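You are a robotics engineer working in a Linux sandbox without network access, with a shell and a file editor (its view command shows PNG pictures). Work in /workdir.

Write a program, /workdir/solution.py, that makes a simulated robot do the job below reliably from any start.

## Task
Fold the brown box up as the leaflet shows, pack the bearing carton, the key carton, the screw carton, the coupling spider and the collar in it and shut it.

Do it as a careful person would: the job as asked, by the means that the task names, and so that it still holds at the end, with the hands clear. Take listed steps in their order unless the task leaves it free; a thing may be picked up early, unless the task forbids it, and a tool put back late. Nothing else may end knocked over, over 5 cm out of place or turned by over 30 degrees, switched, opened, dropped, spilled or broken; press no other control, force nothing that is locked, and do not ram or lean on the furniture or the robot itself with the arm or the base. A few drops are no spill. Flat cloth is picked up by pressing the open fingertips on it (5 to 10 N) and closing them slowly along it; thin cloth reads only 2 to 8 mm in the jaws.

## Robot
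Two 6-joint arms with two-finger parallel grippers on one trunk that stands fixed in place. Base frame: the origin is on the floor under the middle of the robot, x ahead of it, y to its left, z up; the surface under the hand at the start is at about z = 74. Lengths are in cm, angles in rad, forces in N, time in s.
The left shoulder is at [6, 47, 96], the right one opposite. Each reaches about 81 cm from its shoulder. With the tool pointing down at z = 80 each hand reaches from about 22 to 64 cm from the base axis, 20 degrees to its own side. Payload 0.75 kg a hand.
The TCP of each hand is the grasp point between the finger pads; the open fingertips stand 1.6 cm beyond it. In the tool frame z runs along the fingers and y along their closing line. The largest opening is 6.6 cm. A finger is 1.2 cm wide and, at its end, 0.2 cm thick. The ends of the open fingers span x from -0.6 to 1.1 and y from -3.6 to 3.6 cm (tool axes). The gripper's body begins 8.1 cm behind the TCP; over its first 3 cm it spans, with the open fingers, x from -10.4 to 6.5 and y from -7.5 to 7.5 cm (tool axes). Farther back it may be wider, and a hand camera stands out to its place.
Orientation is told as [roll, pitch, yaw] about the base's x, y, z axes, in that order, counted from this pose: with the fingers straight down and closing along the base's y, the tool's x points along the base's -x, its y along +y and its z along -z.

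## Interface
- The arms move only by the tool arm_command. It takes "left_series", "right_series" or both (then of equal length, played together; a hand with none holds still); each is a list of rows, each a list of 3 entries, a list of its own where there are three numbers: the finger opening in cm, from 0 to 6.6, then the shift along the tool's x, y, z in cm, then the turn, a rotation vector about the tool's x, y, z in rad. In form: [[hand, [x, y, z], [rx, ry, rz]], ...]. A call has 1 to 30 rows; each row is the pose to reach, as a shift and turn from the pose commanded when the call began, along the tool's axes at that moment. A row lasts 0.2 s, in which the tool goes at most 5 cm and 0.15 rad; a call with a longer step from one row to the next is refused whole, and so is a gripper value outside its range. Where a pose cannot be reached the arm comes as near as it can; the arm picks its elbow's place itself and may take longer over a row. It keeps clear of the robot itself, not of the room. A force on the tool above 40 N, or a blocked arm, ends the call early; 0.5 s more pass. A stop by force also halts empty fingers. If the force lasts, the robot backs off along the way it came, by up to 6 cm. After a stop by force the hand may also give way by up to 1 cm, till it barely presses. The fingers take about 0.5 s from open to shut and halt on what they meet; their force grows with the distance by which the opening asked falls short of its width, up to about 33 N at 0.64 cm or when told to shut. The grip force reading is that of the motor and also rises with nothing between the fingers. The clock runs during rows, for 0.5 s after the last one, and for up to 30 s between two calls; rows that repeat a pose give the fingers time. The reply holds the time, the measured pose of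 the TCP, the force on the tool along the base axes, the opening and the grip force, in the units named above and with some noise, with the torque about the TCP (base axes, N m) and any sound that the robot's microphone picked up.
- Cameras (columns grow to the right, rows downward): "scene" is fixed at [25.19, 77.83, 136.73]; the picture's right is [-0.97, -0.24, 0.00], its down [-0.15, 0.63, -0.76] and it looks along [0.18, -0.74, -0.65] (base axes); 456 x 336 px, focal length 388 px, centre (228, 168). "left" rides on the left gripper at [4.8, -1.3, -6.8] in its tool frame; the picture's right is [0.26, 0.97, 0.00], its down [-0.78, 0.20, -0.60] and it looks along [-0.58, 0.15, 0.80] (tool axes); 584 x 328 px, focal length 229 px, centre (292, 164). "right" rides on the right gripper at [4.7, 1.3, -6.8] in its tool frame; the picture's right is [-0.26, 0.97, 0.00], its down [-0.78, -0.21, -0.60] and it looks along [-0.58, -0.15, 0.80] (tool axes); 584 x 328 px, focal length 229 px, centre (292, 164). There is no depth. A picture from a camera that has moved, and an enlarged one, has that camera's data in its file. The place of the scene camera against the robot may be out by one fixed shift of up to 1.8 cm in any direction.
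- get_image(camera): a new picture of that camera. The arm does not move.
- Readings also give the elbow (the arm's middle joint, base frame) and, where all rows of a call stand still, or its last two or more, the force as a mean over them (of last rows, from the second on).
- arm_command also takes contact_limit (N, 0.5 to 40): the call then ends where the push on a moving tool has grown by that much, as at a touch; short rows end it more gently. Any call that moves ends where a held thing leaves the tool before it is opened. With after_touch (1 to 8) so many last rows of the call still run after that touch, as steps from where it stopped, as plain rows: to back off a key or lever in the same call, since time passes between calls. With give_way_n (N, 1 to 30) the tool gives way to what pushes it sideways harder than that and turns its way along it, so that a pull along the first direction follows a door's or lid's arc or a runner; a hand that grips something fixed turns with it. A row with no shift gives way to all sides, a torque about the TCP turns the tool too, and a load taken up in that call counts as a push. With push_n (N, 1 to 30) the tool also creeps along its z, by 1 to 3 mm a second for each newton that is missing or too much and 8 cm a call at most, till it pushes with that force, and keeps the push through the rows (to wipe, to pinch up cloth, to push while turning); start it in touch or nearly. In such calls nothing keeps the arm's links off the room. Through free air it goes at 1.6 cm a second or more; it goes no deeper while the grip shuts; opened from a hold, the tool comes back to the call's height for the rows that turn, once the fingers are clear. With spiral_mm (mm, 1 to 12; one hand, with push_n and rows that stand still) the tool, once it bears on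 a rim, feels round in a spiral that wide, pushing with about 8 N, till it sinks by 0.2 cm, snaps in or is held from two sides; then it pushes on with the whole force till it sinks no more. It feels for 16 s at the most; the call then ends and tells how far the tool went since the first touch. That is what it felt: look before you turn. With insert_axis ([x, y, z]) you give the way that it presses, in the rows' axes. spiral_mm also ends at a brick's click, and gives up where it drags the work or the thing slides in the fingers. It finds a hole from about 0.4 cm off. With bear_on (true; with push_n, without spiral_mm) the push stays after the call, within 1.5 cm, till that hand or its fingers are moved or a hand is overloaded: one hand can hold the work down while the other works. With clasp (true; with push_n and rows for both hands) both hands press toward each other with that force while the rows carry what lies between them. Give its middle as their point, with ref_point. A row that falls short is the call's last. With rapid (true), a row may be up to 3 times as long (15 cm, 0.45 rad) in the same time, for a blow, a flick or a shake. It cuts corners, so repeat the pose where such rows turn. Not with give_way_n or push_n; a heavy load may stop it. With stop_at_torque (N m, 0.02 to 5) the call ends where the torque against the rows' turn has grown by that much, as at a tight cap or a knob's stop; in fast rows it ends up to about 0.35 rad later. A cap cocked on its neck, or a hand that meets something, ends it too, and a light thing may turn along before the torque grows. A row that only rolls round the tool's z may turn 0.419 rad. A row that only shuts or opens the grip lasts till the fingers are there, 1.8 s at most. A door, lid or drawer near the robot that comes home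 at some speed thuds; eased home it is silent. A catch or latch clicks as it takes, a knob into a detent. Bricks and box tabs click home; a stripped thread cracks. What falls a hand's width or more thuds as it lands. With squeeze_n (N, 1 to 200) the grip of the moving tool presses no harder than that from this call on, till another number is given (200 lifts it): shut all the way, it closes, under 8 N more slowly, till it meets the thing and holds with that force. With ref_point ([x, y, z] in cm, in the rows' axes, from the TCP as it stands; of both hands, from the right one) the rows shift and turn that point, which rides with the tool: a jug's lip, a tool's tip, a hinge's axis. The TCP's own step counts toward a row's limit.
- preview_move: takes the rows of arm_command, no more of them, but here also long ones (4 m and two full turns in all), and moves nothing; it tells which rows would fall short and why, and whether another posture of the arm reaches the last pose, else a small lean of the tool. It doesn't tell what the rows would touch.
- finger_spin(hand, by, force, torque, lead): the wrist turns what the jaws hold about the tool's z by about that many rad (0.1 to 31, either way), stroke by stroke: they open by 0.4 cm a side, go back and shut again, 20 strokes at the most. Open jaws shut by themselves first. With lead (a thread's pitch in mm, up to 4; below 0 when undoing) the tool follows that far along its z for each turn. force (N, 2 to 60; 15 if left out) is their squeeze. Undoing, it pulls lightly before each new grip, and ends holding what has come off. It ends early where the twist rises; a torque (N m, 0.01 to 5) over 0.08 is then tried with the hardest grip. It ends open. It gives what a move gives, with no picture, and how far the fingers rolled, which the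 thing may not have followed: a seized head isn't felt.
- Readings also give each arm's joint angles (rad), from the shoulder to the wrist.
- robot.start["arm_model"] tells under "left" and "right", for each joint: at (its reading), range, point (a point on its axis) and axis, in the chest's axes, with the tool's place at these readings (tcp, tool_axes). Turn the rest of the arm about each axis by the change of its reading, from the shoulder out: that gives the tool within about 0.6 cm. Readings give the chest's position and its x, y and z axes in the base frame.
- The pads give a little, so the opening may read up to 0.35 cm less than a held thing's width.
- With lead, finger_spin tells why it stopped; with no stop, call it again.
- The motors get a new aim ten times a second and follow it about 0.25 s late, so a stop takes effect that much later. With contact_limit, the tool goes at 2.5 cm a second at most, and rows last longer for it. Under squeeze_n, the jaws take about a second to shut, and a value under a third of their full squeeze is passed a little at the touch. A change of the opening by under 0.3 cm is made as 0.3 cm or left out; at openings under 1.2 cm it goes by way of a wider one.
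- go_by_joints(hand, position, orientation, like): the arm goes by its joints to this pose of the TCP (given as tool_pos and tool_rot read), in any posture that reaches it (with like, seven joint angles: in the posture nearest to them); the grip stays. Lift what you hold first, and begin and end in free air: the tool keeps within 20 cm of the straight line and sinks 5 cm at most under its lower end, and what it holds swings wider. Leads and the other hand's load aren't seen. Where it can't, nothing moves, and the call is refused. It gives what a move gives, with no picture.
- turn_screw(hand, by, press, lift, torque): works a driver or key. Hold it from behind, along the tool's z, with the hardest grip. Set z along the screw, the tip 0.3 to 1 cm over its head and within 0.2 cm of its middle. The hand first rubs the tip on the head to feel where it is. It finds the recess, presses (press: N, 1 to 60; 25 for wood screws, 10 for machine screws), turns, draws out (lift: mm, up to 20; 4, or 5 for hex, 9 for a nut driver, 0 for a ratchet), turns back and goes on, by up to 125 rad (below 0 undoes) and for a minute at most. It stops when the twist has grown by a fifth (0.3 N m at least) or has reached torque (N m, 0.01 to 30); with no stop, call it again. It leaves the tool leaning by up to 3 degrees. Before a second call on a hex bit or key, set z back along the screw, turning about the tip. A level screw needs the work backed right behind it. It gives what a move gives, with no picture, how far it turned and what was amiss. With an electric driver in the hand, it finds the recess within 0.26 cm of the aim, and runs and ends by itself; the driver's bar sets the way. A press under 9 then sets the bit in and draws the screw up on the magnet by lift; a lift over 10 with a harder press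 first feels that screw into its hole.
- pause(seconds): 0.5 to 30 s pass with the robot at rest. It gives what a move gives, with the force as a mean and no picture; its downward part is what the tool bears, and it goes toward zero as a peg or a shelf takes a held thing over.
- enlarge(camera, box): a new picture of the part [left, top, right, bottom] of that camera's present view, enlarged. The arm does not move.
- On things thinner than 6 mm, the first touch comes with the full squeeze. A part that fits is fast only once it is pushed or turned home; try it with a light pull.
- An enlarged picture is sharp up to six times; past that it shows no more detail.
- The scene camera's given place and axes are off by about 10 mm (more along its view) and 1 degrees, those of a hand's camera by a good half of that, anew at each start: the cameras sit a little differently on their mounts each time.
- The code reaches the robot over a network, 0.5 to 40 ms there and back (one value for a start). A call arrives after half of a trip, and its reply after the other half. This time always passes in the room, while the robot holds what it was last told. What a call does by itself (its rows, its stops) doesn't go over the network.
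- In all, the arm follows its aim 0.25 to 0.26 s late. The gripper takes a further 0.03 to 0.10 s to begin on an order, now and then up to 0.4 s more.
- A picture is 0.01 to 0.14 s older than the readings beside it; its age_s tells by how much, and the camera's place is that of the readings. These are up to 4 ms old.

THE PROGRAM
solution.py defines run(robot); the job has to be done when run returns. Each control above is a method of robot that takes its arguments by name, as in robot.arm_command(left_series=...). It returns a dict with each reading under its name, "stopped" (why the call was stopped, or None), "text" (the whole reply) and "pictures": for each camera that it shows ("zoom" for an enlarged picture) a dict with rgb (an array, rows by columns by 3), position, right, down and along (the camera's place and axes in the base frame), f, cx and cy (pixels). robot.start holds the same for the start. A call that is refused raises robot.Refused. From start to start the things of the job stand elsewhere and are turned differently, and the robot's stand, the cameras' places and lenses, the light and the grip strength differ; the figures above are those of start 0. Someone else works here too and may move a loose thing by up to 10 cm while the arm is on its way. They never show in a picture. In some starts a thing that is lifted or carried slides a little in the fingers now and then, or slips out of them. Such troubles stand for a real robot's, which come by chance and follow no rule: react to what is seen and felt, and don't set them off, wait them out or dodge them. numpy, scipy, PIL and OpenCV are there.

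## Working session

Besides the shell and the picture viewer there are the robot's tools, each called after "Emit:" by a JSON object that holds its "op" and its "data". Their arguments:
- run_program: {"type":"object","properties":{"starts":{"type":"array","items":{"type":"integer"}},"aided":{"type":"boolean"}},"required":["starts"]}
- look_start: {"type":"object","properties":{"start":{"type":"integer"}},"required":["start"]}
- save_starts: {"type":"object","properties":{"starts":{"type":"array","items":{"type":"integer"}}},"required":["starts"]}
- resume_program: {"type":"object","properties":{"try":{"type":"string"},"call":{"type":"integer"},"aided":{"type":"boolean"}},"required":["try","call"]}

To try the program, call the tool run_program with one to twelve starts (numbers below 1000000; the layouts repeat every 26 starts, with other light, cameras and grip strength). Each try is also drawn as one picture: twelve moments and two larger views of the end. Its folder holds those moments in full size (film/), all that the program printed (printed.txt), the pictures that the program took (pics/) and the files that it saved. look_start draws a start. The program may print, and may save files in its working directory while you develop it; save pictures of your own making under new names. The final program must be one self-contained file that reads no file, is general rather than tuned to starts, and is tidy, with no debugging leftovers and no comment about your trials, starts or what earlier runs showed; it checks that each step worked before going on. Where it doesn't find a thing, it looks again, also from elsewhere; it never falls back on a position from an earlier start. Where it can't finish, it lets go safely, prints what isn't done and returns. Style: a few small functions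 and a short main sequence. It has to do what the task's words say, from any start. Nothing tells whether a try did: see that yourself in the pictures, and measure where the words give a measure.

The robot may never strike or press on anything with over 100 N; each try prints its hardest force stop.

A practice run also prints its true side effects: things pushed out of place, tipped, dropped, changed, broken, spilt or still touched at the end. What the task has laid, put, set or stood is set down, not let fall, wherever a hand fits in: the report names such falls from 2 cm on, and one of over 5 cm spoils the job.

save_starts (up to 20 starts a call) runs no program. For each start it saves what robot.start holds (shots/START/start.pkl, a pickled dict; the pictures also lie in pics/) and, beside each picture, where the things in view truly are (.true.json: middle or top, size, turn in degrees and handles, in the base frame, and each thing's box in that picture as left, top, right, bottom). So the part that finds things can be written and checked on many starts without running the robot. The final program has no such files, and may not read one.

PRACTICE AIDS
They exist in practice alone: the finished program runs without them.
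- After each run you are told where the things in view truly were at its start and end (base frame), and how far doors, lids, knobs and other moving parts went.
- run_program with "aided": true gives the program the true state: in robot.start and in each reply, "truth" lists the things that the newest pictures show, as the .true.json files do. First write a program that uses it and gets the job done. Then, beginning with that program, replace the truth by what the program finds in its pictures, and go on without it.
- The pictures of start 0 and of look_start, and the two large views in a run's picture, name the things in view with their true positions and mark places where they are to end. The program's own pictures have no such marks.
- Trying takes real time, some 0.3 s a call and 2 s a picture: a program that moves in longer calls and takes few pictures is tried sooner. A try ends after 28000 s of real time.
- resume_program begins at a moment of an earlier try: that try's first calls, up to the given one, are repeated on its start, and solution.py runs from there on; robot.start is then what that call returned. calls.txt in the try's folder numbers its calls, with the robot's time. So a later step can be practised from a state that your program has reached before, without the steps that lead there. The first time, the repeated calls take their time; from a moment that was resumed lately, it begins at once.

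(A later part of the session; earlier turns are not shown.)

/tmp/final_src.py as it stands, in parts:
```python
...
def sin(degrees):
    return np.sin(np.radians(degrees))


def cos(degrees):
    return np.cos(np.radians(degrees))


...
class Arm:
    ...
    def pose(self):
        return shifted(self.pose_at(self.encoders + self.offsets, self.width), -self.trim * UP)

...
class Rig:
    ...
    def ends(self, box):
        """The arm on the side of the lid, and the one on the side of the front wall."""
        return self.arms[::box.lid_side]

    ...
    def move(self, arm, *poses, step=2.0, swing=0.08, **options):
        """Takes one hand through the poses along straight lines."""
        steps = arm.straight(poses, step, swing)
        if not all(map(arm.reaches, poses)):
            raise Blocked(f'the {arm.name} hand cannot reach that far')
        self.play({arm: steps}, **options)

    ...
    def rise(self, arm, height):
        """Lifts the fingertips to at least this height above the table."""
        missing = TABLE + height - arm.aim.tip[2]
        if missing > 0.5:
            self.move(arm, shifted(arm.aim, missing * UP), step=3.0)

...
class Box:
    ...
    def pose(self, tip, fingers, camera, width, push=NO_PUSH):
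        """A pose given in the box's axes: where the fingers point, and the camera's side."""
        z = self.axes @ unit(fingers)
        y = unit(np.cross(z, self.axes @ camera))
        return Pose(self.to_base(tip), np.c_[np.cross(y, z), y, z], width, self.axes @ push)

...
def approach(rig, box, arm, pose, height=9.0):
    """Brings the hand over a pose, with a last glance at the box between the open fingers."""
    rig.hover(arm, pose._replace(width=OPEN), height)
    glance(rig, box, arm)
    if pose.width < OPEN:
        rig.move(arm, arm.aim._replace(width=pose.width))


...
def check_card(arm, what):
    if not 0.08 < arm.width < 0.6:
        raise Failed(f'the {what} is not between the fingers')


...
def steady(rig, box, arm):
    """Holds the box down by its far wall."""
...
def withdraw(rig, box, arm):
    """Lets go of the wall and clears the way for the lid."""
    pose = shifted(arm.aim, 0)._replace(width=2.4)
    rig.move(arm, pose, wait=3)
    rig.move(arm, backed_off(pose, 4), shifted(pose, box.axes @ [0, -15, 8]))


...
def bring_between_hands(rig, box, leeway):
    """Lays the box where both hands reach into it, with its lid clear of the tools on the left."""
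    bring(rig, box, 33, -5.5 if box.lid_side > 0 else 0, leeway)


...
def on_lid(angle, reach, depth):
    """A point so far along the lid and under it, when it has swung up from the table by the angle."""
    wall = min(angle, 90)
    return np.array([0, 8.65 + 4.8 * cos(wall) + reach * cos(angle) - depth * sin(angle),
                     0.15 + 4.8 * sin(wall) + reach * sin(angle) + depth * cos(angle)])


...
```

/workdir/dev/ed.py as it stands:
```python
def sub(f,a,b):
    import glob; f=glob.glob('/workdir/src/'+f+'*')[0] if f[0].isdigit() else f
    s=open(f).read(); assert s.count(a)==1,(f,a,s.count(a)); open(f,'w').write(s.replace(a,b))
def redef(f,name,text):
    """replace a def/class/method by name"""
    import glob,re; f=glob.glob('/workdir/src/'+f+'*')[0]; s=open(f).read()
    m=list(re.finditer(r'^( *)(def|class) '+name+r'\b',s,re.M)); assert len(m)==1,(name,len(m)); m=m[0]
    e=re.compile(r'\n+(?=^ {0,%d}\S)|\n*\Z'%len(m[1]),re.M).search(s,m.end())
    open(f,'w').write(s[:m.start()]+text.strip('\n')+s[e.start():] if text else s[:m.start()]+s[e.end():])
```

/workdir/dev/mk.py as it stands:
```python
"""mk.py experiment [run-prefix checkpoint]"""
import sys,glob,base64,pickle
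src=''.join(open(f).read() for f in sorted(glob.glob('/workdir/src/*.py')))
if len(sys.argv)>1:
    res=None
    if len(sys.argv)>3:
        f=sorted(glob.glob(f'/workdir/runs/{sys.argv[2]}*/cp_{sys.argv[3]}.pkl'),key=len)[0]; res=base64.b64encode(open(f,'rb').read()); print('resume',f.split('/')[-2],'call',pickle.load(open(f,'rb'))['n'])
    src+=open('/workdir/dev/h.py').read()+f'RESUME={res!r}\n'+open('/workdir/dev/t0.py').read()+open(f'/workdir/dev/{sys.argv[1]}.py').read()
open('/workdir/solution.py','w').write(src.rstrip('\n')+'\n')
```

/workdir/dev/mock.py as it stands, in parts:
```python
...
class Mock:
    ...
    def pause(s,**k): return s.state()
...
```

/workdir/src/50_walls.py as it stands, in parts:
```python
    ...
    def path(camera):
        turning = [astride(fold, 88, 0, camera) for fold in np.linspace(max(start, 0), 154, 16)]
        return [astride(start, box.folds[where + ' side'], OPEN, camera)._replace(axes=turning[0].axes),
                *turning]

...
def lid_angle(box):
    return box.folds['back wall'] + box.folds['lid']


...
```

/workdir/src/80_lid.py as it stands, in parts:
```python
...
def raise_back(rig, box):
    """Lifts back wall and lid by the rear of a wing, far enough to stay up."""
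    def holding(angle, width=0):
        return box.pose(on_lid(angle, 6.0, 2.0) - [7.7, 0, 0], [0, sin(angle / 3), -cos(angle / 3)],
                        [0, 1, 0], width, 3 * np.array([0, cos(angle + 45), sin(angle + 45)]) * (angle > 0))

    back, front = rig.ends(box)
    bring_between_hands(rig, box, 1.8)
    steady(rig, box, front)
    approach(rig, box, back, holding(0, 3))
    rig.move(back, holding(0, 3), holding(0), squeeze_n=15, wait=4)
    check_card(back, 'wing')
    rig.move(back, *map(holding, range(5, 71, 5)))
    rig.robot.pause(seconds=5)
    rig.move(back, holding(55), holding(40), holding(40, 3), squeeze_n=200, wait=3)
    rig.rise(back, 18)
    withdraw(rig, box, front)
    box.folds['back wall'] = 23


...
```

```bash
cd /workdir; cat dev/h.py dev/t0.py; ls runs | tail -12; ./oo 088 . 200 | head -70
```

```text
# ================= dev harness =================
import sys, pickle, base64, traceback, time, inspect
np.set_printoptions(precision=2, suppress=True, linewidth=200)
def F(v,n=1): return ' '.join(f'%.{n}f'%a for a in v)
SHORT={'front wall':'fw','wall top':'wt','inner wall':'iw','back wall':'bw','lid':'lid','flap':'flap','far side':'fs','near side':'ns','far front ear':'ffe','near front ear':'nfe','far back ear':'fbe','near back ear':'nbe','far wing':'fwg','near wing':'nwg'}
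class Spy:
    def __init__(s,robot):
        s.r=robot; s.start=robot.start; s.n=0; s.true={}; s.place=None; s.side=1; s.things={}; s.shown={}; s.fresh=set(); s.verbose=True; s.rig=None; s.log=[]; s.tilt=0; s.pics=[]; s.box=None; s.full=MOCK or open('full.txt','w')
        s.scene=robot.start.get('pictures',{}).get('scene'); s.note(robot.start)
    def note(s,r):
        th={t['name']:t for t in r.get('truth',[])}; s.things.update(th); s.fresh=set()
        if 'brown box' in th:
            b=th['brown box']; c=np.array(b['centre']); num=0; s.tilt=b['tilt']
            for n,d in(('back wall',8.65j),('front wall',-8.65j),('left side',-8.15),('right side',8.15)):
                if 'brown box '+n in th: num+=complex(*(np.array(th['brown box '+n]['pivot'])-c)[:2])*np.conj(d)
            y=np.degrees(np.angle(num)) if num else b['yaw']; s.side=1 if abs(y)<90 else -1
            s.place=np.array([c[0],c[1],(y+90)%180-90]); s.fresh.add('floor')
        for k,t in th.items():
            if k.startswith('brown box ') and 'now' in t:
                k=k[10:].replace('lid wing','wing').replace('lid flap','flap').replace('right','far' if s.side>0 else 'near').replace('left','near' if s.side>0 else 'far'); s.true[k]=t['now']; s.fresh.add(k)
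    def news(s):
        o=[f'{SHORT[k]}={v:.0f}' for k,v in s.true.items() if abs(v-s.shown.get(k,0))>1.9]
        s.shown.update({k:v for k,v in s.true.items() if abs(v-s.shown.get(k,0))>1.9})
        if s.place is not None and np.abs((s.place-s.shown.get('place',0))*[1,1,.3]).max()>.25: s.shown['place']=s.place; o.append('@'+F(s.place))
        if s.tilt>1: o.append(f'tilt{s.tilt}')
        return ' '.join(o)
    def __getattr__(s,name):
        def call(**k):
            r=getattr(s.r,name)(**k); s.n+=1; s.note(r)
            if name=='get_image' and k['camera']!='scene' and not MOCK:
                a=s.rig.arms[k['camera']=='right']; fr=inspect.stack(0)[1:]; b=next((f.frame.f_locals['box'] for f in fr if f.frame.f_locals.get('box')),None)
                s.pics.append(dict(n=s.n,hand=a.name,truth=r.get('truth'),pic={k_:v for k_,v in r['pictures'][a.name].items() if k_!='rgb'},arm={k_:v for k_,v in a.__dict__.items() if k_!='aim'},box=b and (b.place.copy(),b.lid_side,dict(b.folds)),true=(s.place,s.side,dict(s.true),set(s.fresh)),by=[f.function for f in fr[1:5]]))
            if name=='arm_command':
                st=[f for f in inspect.stack(0)[1:] if f.function not in('play','move','travel')][0]; o=[]
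                for a in s.rig.arms:
                    a.read(r)
                    if a.name+'_series' in k: o.append(f"{a.name[0]} e[{F(a.pose().tip-a.aim.tip)}] F[{F(a.force,0)}] w{a.width:.2f} g{a.grip:.0f}")
                extra=[l[:150] for l in r['text'].split('\n') if not l.startswith(('clock','left_','right_','chest','left joints','right joints','stops so far'))]
                s.log.append((s.n,st.function,[tuple(a.pose()) for a in s.rig.arms],dict(s.true),s.place,s.side))
                line=' '.join([str(s.n),st.function,*o,s.news(),*extra])
                if not MOCK:
                    print(line,file=s.full,flush=True)
                    if st.function in LOUD: print(line)
            return r
        return call
    def zoom(s,P,half=16):
        p=s.scene;d=np.array(P)-p['position'];z=d@p['along'];x=(d@p['right'])/z*p['f']+p['cx'];y=(d@p['down'])/z*p['f']+p['cy'];k=half/z*p['f']
        return s.enlarge(camera='scene',box=[max(0,int(x-k*1.357)),max(0,int(y-k)),min(456,int(x+k*1.357)),min(336,int(y+k))])
def checkpoint(rig,box,tag,**more):
    s=rig.robot; print('CHECKPOINT',tag,s.n)
    if not MOCK: pickle.dump(dict(n=s.n,arms=[{k:(tuple(v) if k=='aim' else v) for k,v in a.__dict__.items()} for a in rig.arms],box=box.__dict__,more=more,spy={k:s.__dict__[k] for k in('true','place','side','shown','things')},scene={k:v for k,v in s.scene.items() if k!='rgb'}),open(f'cp_{tag}.pkl','wb'))
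def run(robot):
    global MOCK
    MOCK=robot.__class__.__name__=='Mock'; out=sys.stdout
    if not MOCK: sys.stdout=open('out.txt','w',buffering=1)
    spy=Spy(robot); box=None; st=RESUME and pickle.loads(base64.b64decode(RESUME))
    if st:
        rig=Rig.__new__(Rig); rig.robot=spy; rig.arms=[Arm.__new__(Arm) for _ in 'lr']; rig.clicks=0
        for a,d in zip(rig.arms,st['arms']): a.__dict__.update(d); a.aim=Pose(*a.aim); a.laden=False
        box=Box([0,0,0],1); box.__dict__.update(st['box']); spy.__dict__.update(st['spy']); spy.n=st['n']; spy.scene=st['scene']; spy.more=st['more']
        if MOCK: robot.put(rig.arms)
    else: rig=Rig(spy)
    spy.rig=rig; spy.verbose=not MOCK
    if MOCK: robot.spy=spy
    try: trial(rig,box,spy)
    except Failed as e: print("FAILED",e,[f.name for f in traceback.extract_tb(e.__traceback__)])
    except Exception: print(traceback.format_exc()[-700:])
    finally:
        sys.stdout=out
        if not MOCK: pickle.dump(spy.log,open('log.pkl','wb')); pickle.dump(spy.pics,open('pics.pkl','wb'))
def wrap(name,after):
    f=globals()[name]
    def g(rig,box,*a,**k):
        before=box.place.copy(); r=f(rig,box,*a,**k)
        if not MOCK: after(rig.robot,rig,box,before,r,*a)
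        elif name=='find_parts' and len(r)<5: print(rig.robot.n,'missing',set(PARTS)-set(r))
        return r
    globals()[name]=g
def _look(s,rig,box,before,r,*loose):
    print(s.n,'LOOK %.2f @'%r,F(box.place),'err',F(box.place-s.place,2),*[f"{SHORT[k]} {box.folds[k]:.0f}/{s.true.get(k,0):.0f}{'' if k in s.fresh else '?'}" for k in loose],'trim',F([a.trim for a in rig.arms],2))
wrap('look',_look)
wrap('glance',lambda s,rig,box,before,r,arm:print('   glance',arm.name[0],inspect.stack(0)[3].function,'%.2f %d'%r,'d',F(box.place-before,2)) if r[0]<.7 or np.abs((box.place-before)*[1,1,.3]).max()>.2 else None)
def s_sides(rig,box): look(rig,box); fold_sides(rig,box)
def s_ears(rig,box): lift_edge(rig,box,'inner wall'); [fold_ear(rig,box,w) for w in EARS]
def s_front(rig,box): until(rig, box, 'lock the front wall', lambda: rig.clicks >= 2 and box.folds['front wall'] > 80, partial(lock_front, rig, box), ('front wall', 'inner wall')); print('clicks',rig.clicks)
def s_back(rig,box): fold_back(rig,box)
def s_wings(rig,box): fold_lid_edges(rig,box)
def s_pack(rig,box): pack(rig,box)
def s_lid(rig,box): shut(rig,box)
STAGES=['cal','sides','ears','front','back','wings','pack','lid']; LAST='lid'; LOUD=()
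def trial(rig,box,spy):
    spy.verbose=False; todo=STAGES[STAGES.index(spy.more['stage'] if box else 'cal')+1:STAGES.index(LAST)+1]
    if not box:
        box=calibrate(rig); checkpoint(rig,box,'cal',stage='cal')
    for st in todo: globals()['s_'+st](rig,box); checkpoint(rig,box,st,stage=st)

def _parts(s,rig,box,before,r):
    o=[]
    for k in PARTS:
        t=s.things.get(k); m=PARTS[k].symmetry
        if k not in r: o.append(k[:3]+' MISSING '+F(t['centre']))
        elif t:
            e=np.r_[r[k][:2]-t['centre'][:2]-(box.place-s.place)[:2],((r[k][3]-t['yaw']+m/2)%m-m/2)*(k!='collar')/10]
            if np.abs(e).max()>.55 or t['tilt']>3: o.append(k[:3]+' err '+F(e)+f" tilt{t['tilt']}")
    print(s.n,'PARTS',*o)
wrap('find_parts',_parts)
wrap('put_in',lambda s,rig,box,before,r,arm,k,g:print(s.n,'PUT',k[:3],arm.name[0],'off',F(Box(s.place,s.side).from_base(np.array(s.things[k]['centre']))[:2]-PARTS[k].slot),'yaw',s.things[k]['yaw']))
wrap('pick_up',lambda s,rig,box,before,r,arm,k,*a:print(s.n,'PICK',k[:3],'w %.2f'%arm.width))

_let_go=let_go
def let_go(rig):
    print('   at',rig.robot.n,[f'{f.name}:{f.line[:60]}' for f in traceback.extract_tb(sys.exc_info()[2]) if f.name not in('until','g','step','play','move','travel')][-2:]); _let_go(rig)

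_slide=slide_nearer
def slide_nearer(rig,name,place,*a): print(rig.robot.n,'SLIDE',name[:3],F(place)); _slide(rig,name,place,*a)
_pick=pick_up
def pick_up(rig,box,arm,name,place,grip):
    c,p=setting_down(box,arm,name,grip); print(rig.robot.n,'FETCH',name[:3],arm.name[0],F(place),'pitch %.0f -> %.0f cost %.0f'%(*np.degrees(np.arcsin([grip.axes[2,0],p.axes[2,0]])),c)); return _pick(rig,box,arm,name,place,grip)
082_start48
082_start49
082_start50
082_start51
086_start200
086_start213
086_start233
086_start234
086_start243
086_start47
087_start213
088_start213
== runs/088_start213
447 LOOK 0.99 @ 38.8 -13.0 -1.3 err 0.06 -0.15 -0.65
463 LOOK 0.99 @ 38.7 -14.7 -0.9 err 0.02 -0.12 -0.42 flap 17/17
   glance r steady 0.66 319 d 0.06 -0.16 -0.23
475 swing_back l e[0.3 0.5 -0.2] F[-1 3 -4] w6.59 g0 lid=2 flap=23
476 swing_back l e[0.5 13.7 -2.6] F[-5 6 0] w6.59 g0 lid=14
477 swing_back l e[0.2 0.3 -0.3] F[-6 8 0] w6.59 g0 bw=89 lid=12 flap=20
top  89.5 True
480 swing_back l e[0.0 -0.1 0.1] F[4 -3 -1] w6.59 g0 bw=39 lid=-0
485 LOOK 0.96 @ 38.6 -14.9 -1.2 err 0.10 -0.15 -0.52 bw 38/39 lid 1/-0
   glance r steady 0.64 321 d 0.03 -0.13 -0.18
496 lay_open l e[-0.0 -0.2 0.1] F[-0 -1 3] w6.59 g0 lid=-3
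503 LOOK 0.99 @ 38.4 -14.8 -1.4 err 0.02 -0.11 -0.54 bw 1/2 lid -2/-3
   glance r drag 0.89 225 d 0.20 -0.34 0.46
521 LOOK 1.00 @ 34.8 -8.7 1.2 err 0.12 -0.10 -0.49
537 LOOK 0.98 @ 34.8 -9.1 6.1 err 0.16 -0.13 -0.76 fwg -3/0
   glance r drag 0.98 246 d 0.05 -0.02 0.67
555 LOOK 1.00 @ 34.6 -8.1 2.7 err 0.08 -0.06 -0.37
571 LOOK 0.98 @ 34.1 -8.5 6.5 err 0.17 -0.05 -0.65 fwg -2/1
589 LOOK 0.99 @ 34.3 -8.2 3.7 err 0.06 -0.14 -0.35
607 LOOK 0.96 @ 33.7 -8.5 7.0 err 0.14 -0.09 -0.56 fwg 6/9
   glance r drag 0.96 248 d 0.10 -0.04 0.78
625 LOOK 0.99 @ 34.2 -8.2 2.6 err 0.11 -0.16 -0.79
641 LOOK 0.99 @ 34.0 -8.5 6.2 err 0.13 -0.05 -0.29 fwg 24/23
659 LOOK 0.99 @ 34.4 -8.0 2.9 err 0.08 -0.13 -0.47
684 LOOK 0.99 @ 33.9 -9.2 3.7 err 0.05 -0.07 -0.42 fwg 97/96
702 LOOK 0.98 @ 39.5 -13.4 0.5 err 0.07 -0.23 -0.65
718 LOOK 0.99 @ 40.3 -13.6 -2.9 err 0.06 -0.17 -0.47 nwg 19/18
   glance l swing_over 0.86 166 d 0.21 0.02 0.03
743 LOOK 0.95 @ 39.4 -14.7 -2.3 err -0.02 -0.18 -0.48 nwg 94/94
   glance l swing_over 0.99 134 d 0.20 -0.04 -0.12
767 LOOK 0.96 @ 38.7 -15.9 -1.5 err 0.07 -0.20 -0.62 flap 63/62
785 LOOK 0.98 @ 34.1 -6.6 0.9 err 0.11 -0.17 -0.43
803 LOOK 0.98 @ 33.5 -5.7 1.3 err 0.15 -0.16 -0.46
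809 PARTS
809 FETCH bea l 56.7 21.5 74.0 -5.0 pitch 0 -> 0 cost 0
818 PICK bea w 5.16
823 PUT bea l off -0.0 0.3 yaw -177.0
827 LOOK 0.98 @ 33.4 -5.7 1.2 err 0.15 -0.17 -0.49
833 PARTS key err -0.0 -0.4 -0.6 tilt0
833 FETCH cou l 54.3 13.5 74.0 35.0 pitch 0 -> 0 cost 0
841 PICK cou w 3.73
847 PUT cou l off 0.0 0.1 yaw -60.0
851 LOOK 0.97 @ 33.4 -5.7 1.2 err 0.13 -0.18 -0.50
857 PARTS key err -0.0 -0.3 -0.6 tilt0
857 FETCH col r 59.9 -13.8 74.0 6.0 pitch 16 -> 16 cost 0
865 PICK col w 3.94
870 PUT col r off 0.1 -0.4 yaw -96.0
874 LOOK 0.97 @ 33.5 -5.7 1.2 err 0.16 -0.19 -0.49
880 PARTS key err -0.0 -0.6 -0.5 tilt0
880 SLIDE key 58.9 -2.9 74.0 68.0
890 LOOK 0.97 @ 33.4 -5.7 1.2 err 0.14 -0.16 -0.49
896 PARTS
896 FETCH key r 49.1 -15.8 74.0 72.0 pitch 0 -> 0 cost 0
905 PICK key w 3.54
910 PUT key r off -0.0 -0.0 yaw 92.0
915 LOOK 0.97 @ 33.4 -5.7 1.2 err 0.14 -0.16 -0.49
921 PARTS
921 SLIDE scr 61.4 -21.2 74.0 90.0
931 LOOK 0.97 @ 33.4 -5.7 1.2 err 0.15 -0.17 -0.78
933 PARTS
933 FETCH scr r 49.1 -16.4 74.0 89.0 pitch 0 -> 0 cost 0
942 PICK scr w 3.94
947 PUT scr r off -0.2 -0.1 yaw 93.0
952 LOOK 0.97 @ 33.4 -5.7 1.2 err 0.12 -0.17 -0.52
954 PARTS
965 raise_back l e[-0.1 0.1 -0.1] F[-0 2 2] w0.22 g14 nwg=90
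966 raise_back l e[-0.1 0.2 0.0] F[-4 11 -2] w0.22 g13 bw=68
968 raise_back l e[0.1 -0.3 0.2] F[3 -7 -1] w3.02 g0 bw=10
974 LOOK 0.97 @ 33.4 -5.7 1.0 err 0.09 -0.19 -0.33 bw 10/10? lid -2/-2
```

```bash
cd /workdir; ./oo 088 . 200 | tail -n +70 | head -30; python - <<'E'
import sys; sys.path.insert(0,'dev')
from ed import *
sub('80',"""    rig.move(back, *map(holding, range(5, 71, 5)))
    rig.robot.pause(seconds=5)""","""    rig.move(back, *map(holding, range(5, 76, 5)))
    rig.robot.pause(seconds=15)""")
E
python dev/mk.py t8 088_start213 pack
```

```text
974 LOOK 0.97 @ 33.4 -5.7 1.0 err 0.09 -0.19 -0.33 bw 10/10? lid -2/-2
985 raise_back l e[-0.0 0.0 0.0] F[-0 0 2] w0.22 g14 
986 raise_back l e[-0.0 0.1 0.1] F[-4 11 -2] w0.22 g14 bw=76 @33.3 -5.5 1.1
988 raise_back l e[-0.0 -0.1 0.2] F[4 -7 -3] w2.97 g0 bw=20
994 LOOK 0.96 @ 33.3 -5.7 0.6 err 0.10 -0.14 -0.48 bw 16/20? lid 3/-1
1033 LOOK 1.00 @ 33.4 -5.5 0.4 err 0.14 -0.17 -0.67 bw 90/88? lid 94/95
resume 088_start213 call 954
```

Emit:
{"op": "resume_program", "data": {"try": "088_start213", "call": 954, "aided": true}}

```text
start 213: the program ran to its end; ended at 1989 s after 59 calls; force stops 0; side effects: none; picture: runs/089_start213/film.png
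truly, at the start (base frame, cm): brown box middle [35.7, -12.9, 74.1], turned 28.0 degrees; bearing carton middle [56.3, 21.9, 74.9], turned 86.0 degrees; brown box inside top [35.7, -12.8, 74.3], turned 28.0 degrees; key carton middle [58.8, -2.1, 74.9], turned 73.0 degrees; screw carton middle [61.4, -21.0, 75.0], turned 91.0 degrees; coupling spider middle [48.6, 13.2, 74.8], turned 135.0 degrees; collar middle [60.0, -13.4, 74.8], turned -90.0 degrees; brown box front wall middle [40.9, -22.7, 74.1], turned to -0.0 degrees (shut 90.0, open 0.0); brown box wall top middle [42.2, -25.2, 74.1], turned to 0.0 degrees (shut 90.0, open 0.0); brown box left front ear middle [31.6, -27.8, 74.1], turned to -0.0 degrees (shut 90.0, open 0.0); brown box inner wall middle [43.4, -27.5, 74.1], turned to 0.0 degrees (shut 90.0, open 0.0); brown box left side middle [26.4, -17.8, 74.1], turned to 0.0 degrees (shut 90.0, open 0.0); brown box right front ear middle [50.3, -18.0, 74.1], turned to -0.0 degrees (shut 90.0, open 0.0); brown box right side middle [45.1, -8.0, 74.1], turned to 0.0 degrees (shut 90.0, open 0.0); brown box back wall middle [30.6, -3.1, 74.1], turned to -0.0 degrees (shut 90.0, open 0.0); brown box left back ear middle [21.3, -8.1, 74.1], turned to 0.0 degrees (shut 90.0, open 0.0)
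truly, at the end (base frame, cm): brown box wall top middle [33.5, -13.9, 79.0], turned to 90.5 degrees (shut 90.0, open 0.0); brown box front wall middle [33.5, -14.3, 76.6], turned to 89.4 degrees (shut 90.0, open 0.0); yellow hex key middle [30.5, 41.5, 80.0], turned -90.0 degrees; brown box inner wall middle [33.5, -13.5, 76.6], turned to 88.7 degrees (shut 90.0, open 0.0); brown box lid flap middle [33.5, -13.1, 76.3], turned to 84.9 degrees (shut 90.0, open 0.0); brown box lid middle [33.3, -4.9, 78.6], turned to 94.8 degrees (shut 90.0, open 0.0); brown box left side middle [25.1, -5.7, 76.6], turned to 89.7 degrees (shut 90.0, open 0.0); brown box left lid wing middle [25.6, -5.3, 76.8], turned to 89.1 degrees (shut 90.0, open 0.0); key block middle [30.5, 41.5, 76.1], turned -90.0 degrees; brown box back wall middle [33.1, 3.2, 76.6], turned to 87.5 degrees (shut 90.0, open 0.0); brown box right side middle [41.5, -5.4, 76.6], turned to 89.8 degrees (shut 90.0, open 0.0); small drill bush middle [39.8, 41.0, 75.7], turned -90.0 degrees; small drill bush middle [44.9, 41.0, 75.7], turned -90.0 degrees; rest button middle [42.4, 46.0, 75.5], turned -90.0 degrees; large drill bush middle [50.0, 41.0, 75.7], turned -90.0 degrees; bush block middle [47.5, 43.5, 74.6], turned -90.0 degrees
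truly, parts that move: brown box front wall turns from 90 (shut) to 0 (open) degrees: -0 at the start, -0 to 89.4 on the way, 89.4 at the end; brown box wall top turns from 90 (shut) to 0 (open) degrees: 0 at the start, 0 to 91 on the way, 90.5 at the end; brown box left front ear turns from 90 (shut) to 0 (open) degrees: -0 at the start, -0 to 89.6 on the way, 89.6 at the end; brown box inner wall turns from 90 (shut) to 0 (open) degrees: 0 at the start, 0 to 88.7 on the way, 88.7 at the end; brown box left side turns from 90 (shut) to 0 (open) degrees: 0 at the start, 0 to 89.7 on the way, 89.7 at the end; brown box right front ear turns from 90 (shut) to 0 (open) degrees: -0 at the start, -0 to 89.6 on the way, 89.6 at the end; brown box right side turns from 90 (shut) to 0 (open) degrees: 0 at the start, 0 to 90.1 on the way, 89.8 at the end; brown box back wall turns from 90 (shut) to 0 (open) degrees: -0 at the start, -0 to 90.5 on the way, 87.5 at the end
```

```bash
cd /workdir; ./oo 089 . 200
```

```text
== runs/089_start213
965 raise_back l e[-0.1 -0.0 -0.1] F[-2 0 1] w0.22 g14 nwg=90
966 raise_back l e[-0.1 0.2 -0.0] F[-4 12 -2] w0.22 g14 bw=73
968 raise_back l e[0.0 -0.2 0.2] F[4 -7 -2] w3.02 g0 bw=17
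974 LOOK 0.95 @ 33.4 -5.9 1.0 err 0.11 -0.16 -0.69 bw 17/17? lid -1/-1
1013 LOOK 1.00 @ 33.4 -5.8 0.4 err 0.15 -0.19 -0.75 bw 89/88 lid 94/95
```

View /workdir/runs/089_start213/film.png

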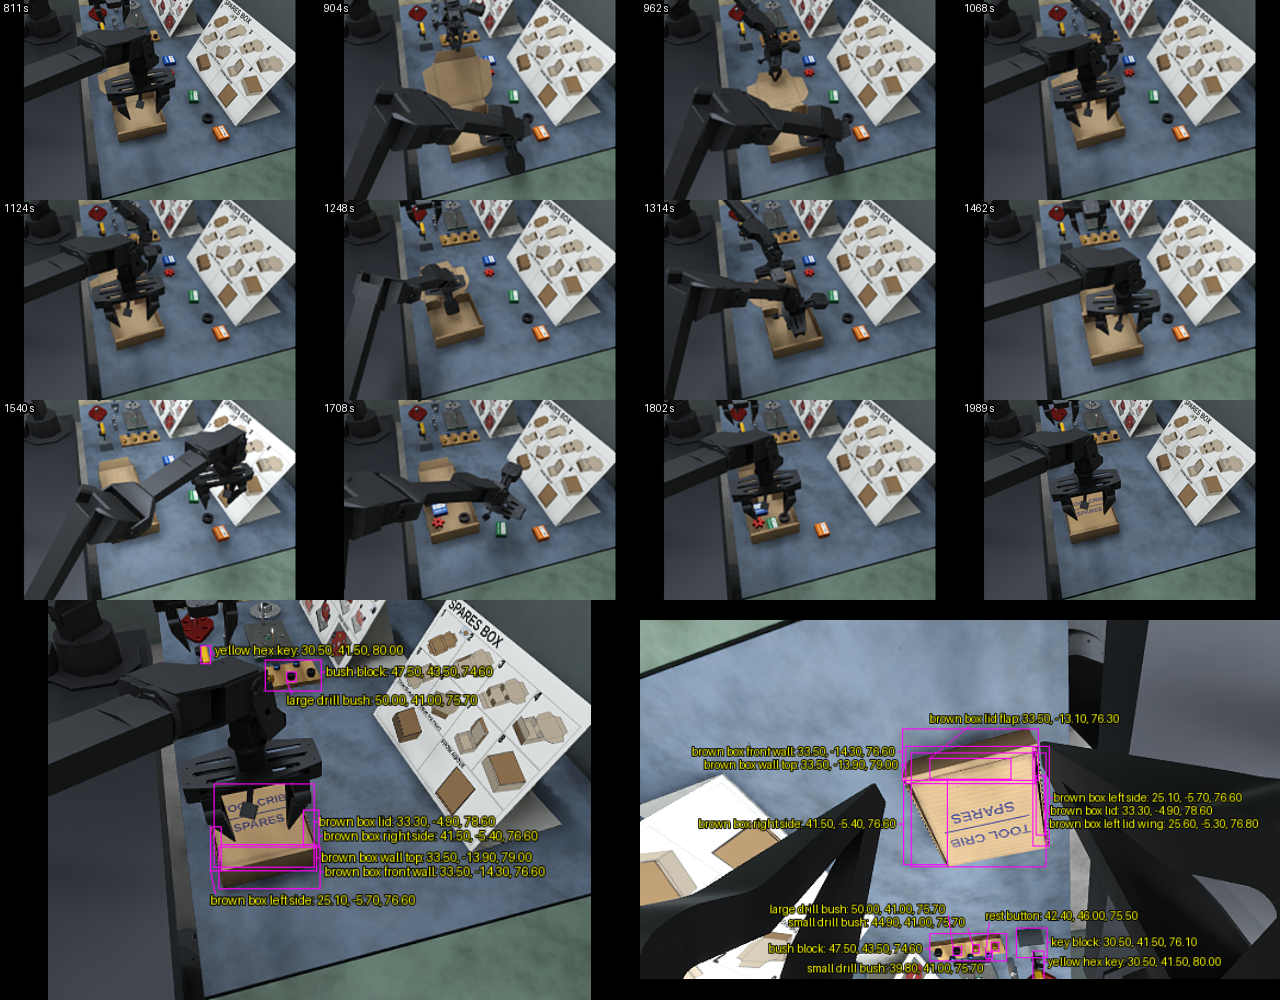

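```bash
cd /workdir; python - <<'E'
import sys; sys.path.insert(0,'dev')
from ed import *
redef('80','raise_back','''
def raise_back(rig, box):
    """Lifts back wall and lid by the rear of a wing, far enough to stay up."""
    def holding(angle, width=0):
        push = 3 * np.array([0, cos(angle + 45), sin(angle + 45)]) * (angle > start)
        return box.pose(on_lid(angle, 6.0, 2.0) - [7.7, 0, 0], [0, sin(angle / 3), -cos(angle / 3)],
                        [0, 1, 0], width, push)

    back, front = rig.ends(box)
    bring_between_hands(rig, box, 1.8)
    start = max(lid_angle(box) - 4, 0)
    steady(rig, box, front)
    approach(rig, box, back, holding(start, 3), 9 + start / 3)
    rig.move(back, holding(start, 3), holding(start), squeeze_n=15, wait=4)
    check_card(back, 'wing')
    rig.move(back, *map(holding, np.linspace(start + 5, 77, 15)))
    rig.robot.pause(seconds=15)
    rig.move(back, holding(55), holding(40), holding(40, 3), squeeze_n=200, wait=3)
    rig.rise(back, 18)
    withdraw(rig, box, front)
    box.folds['back wall'] = 20
''')
E
python dev/mk.py t7
```

```text
(no output)
```

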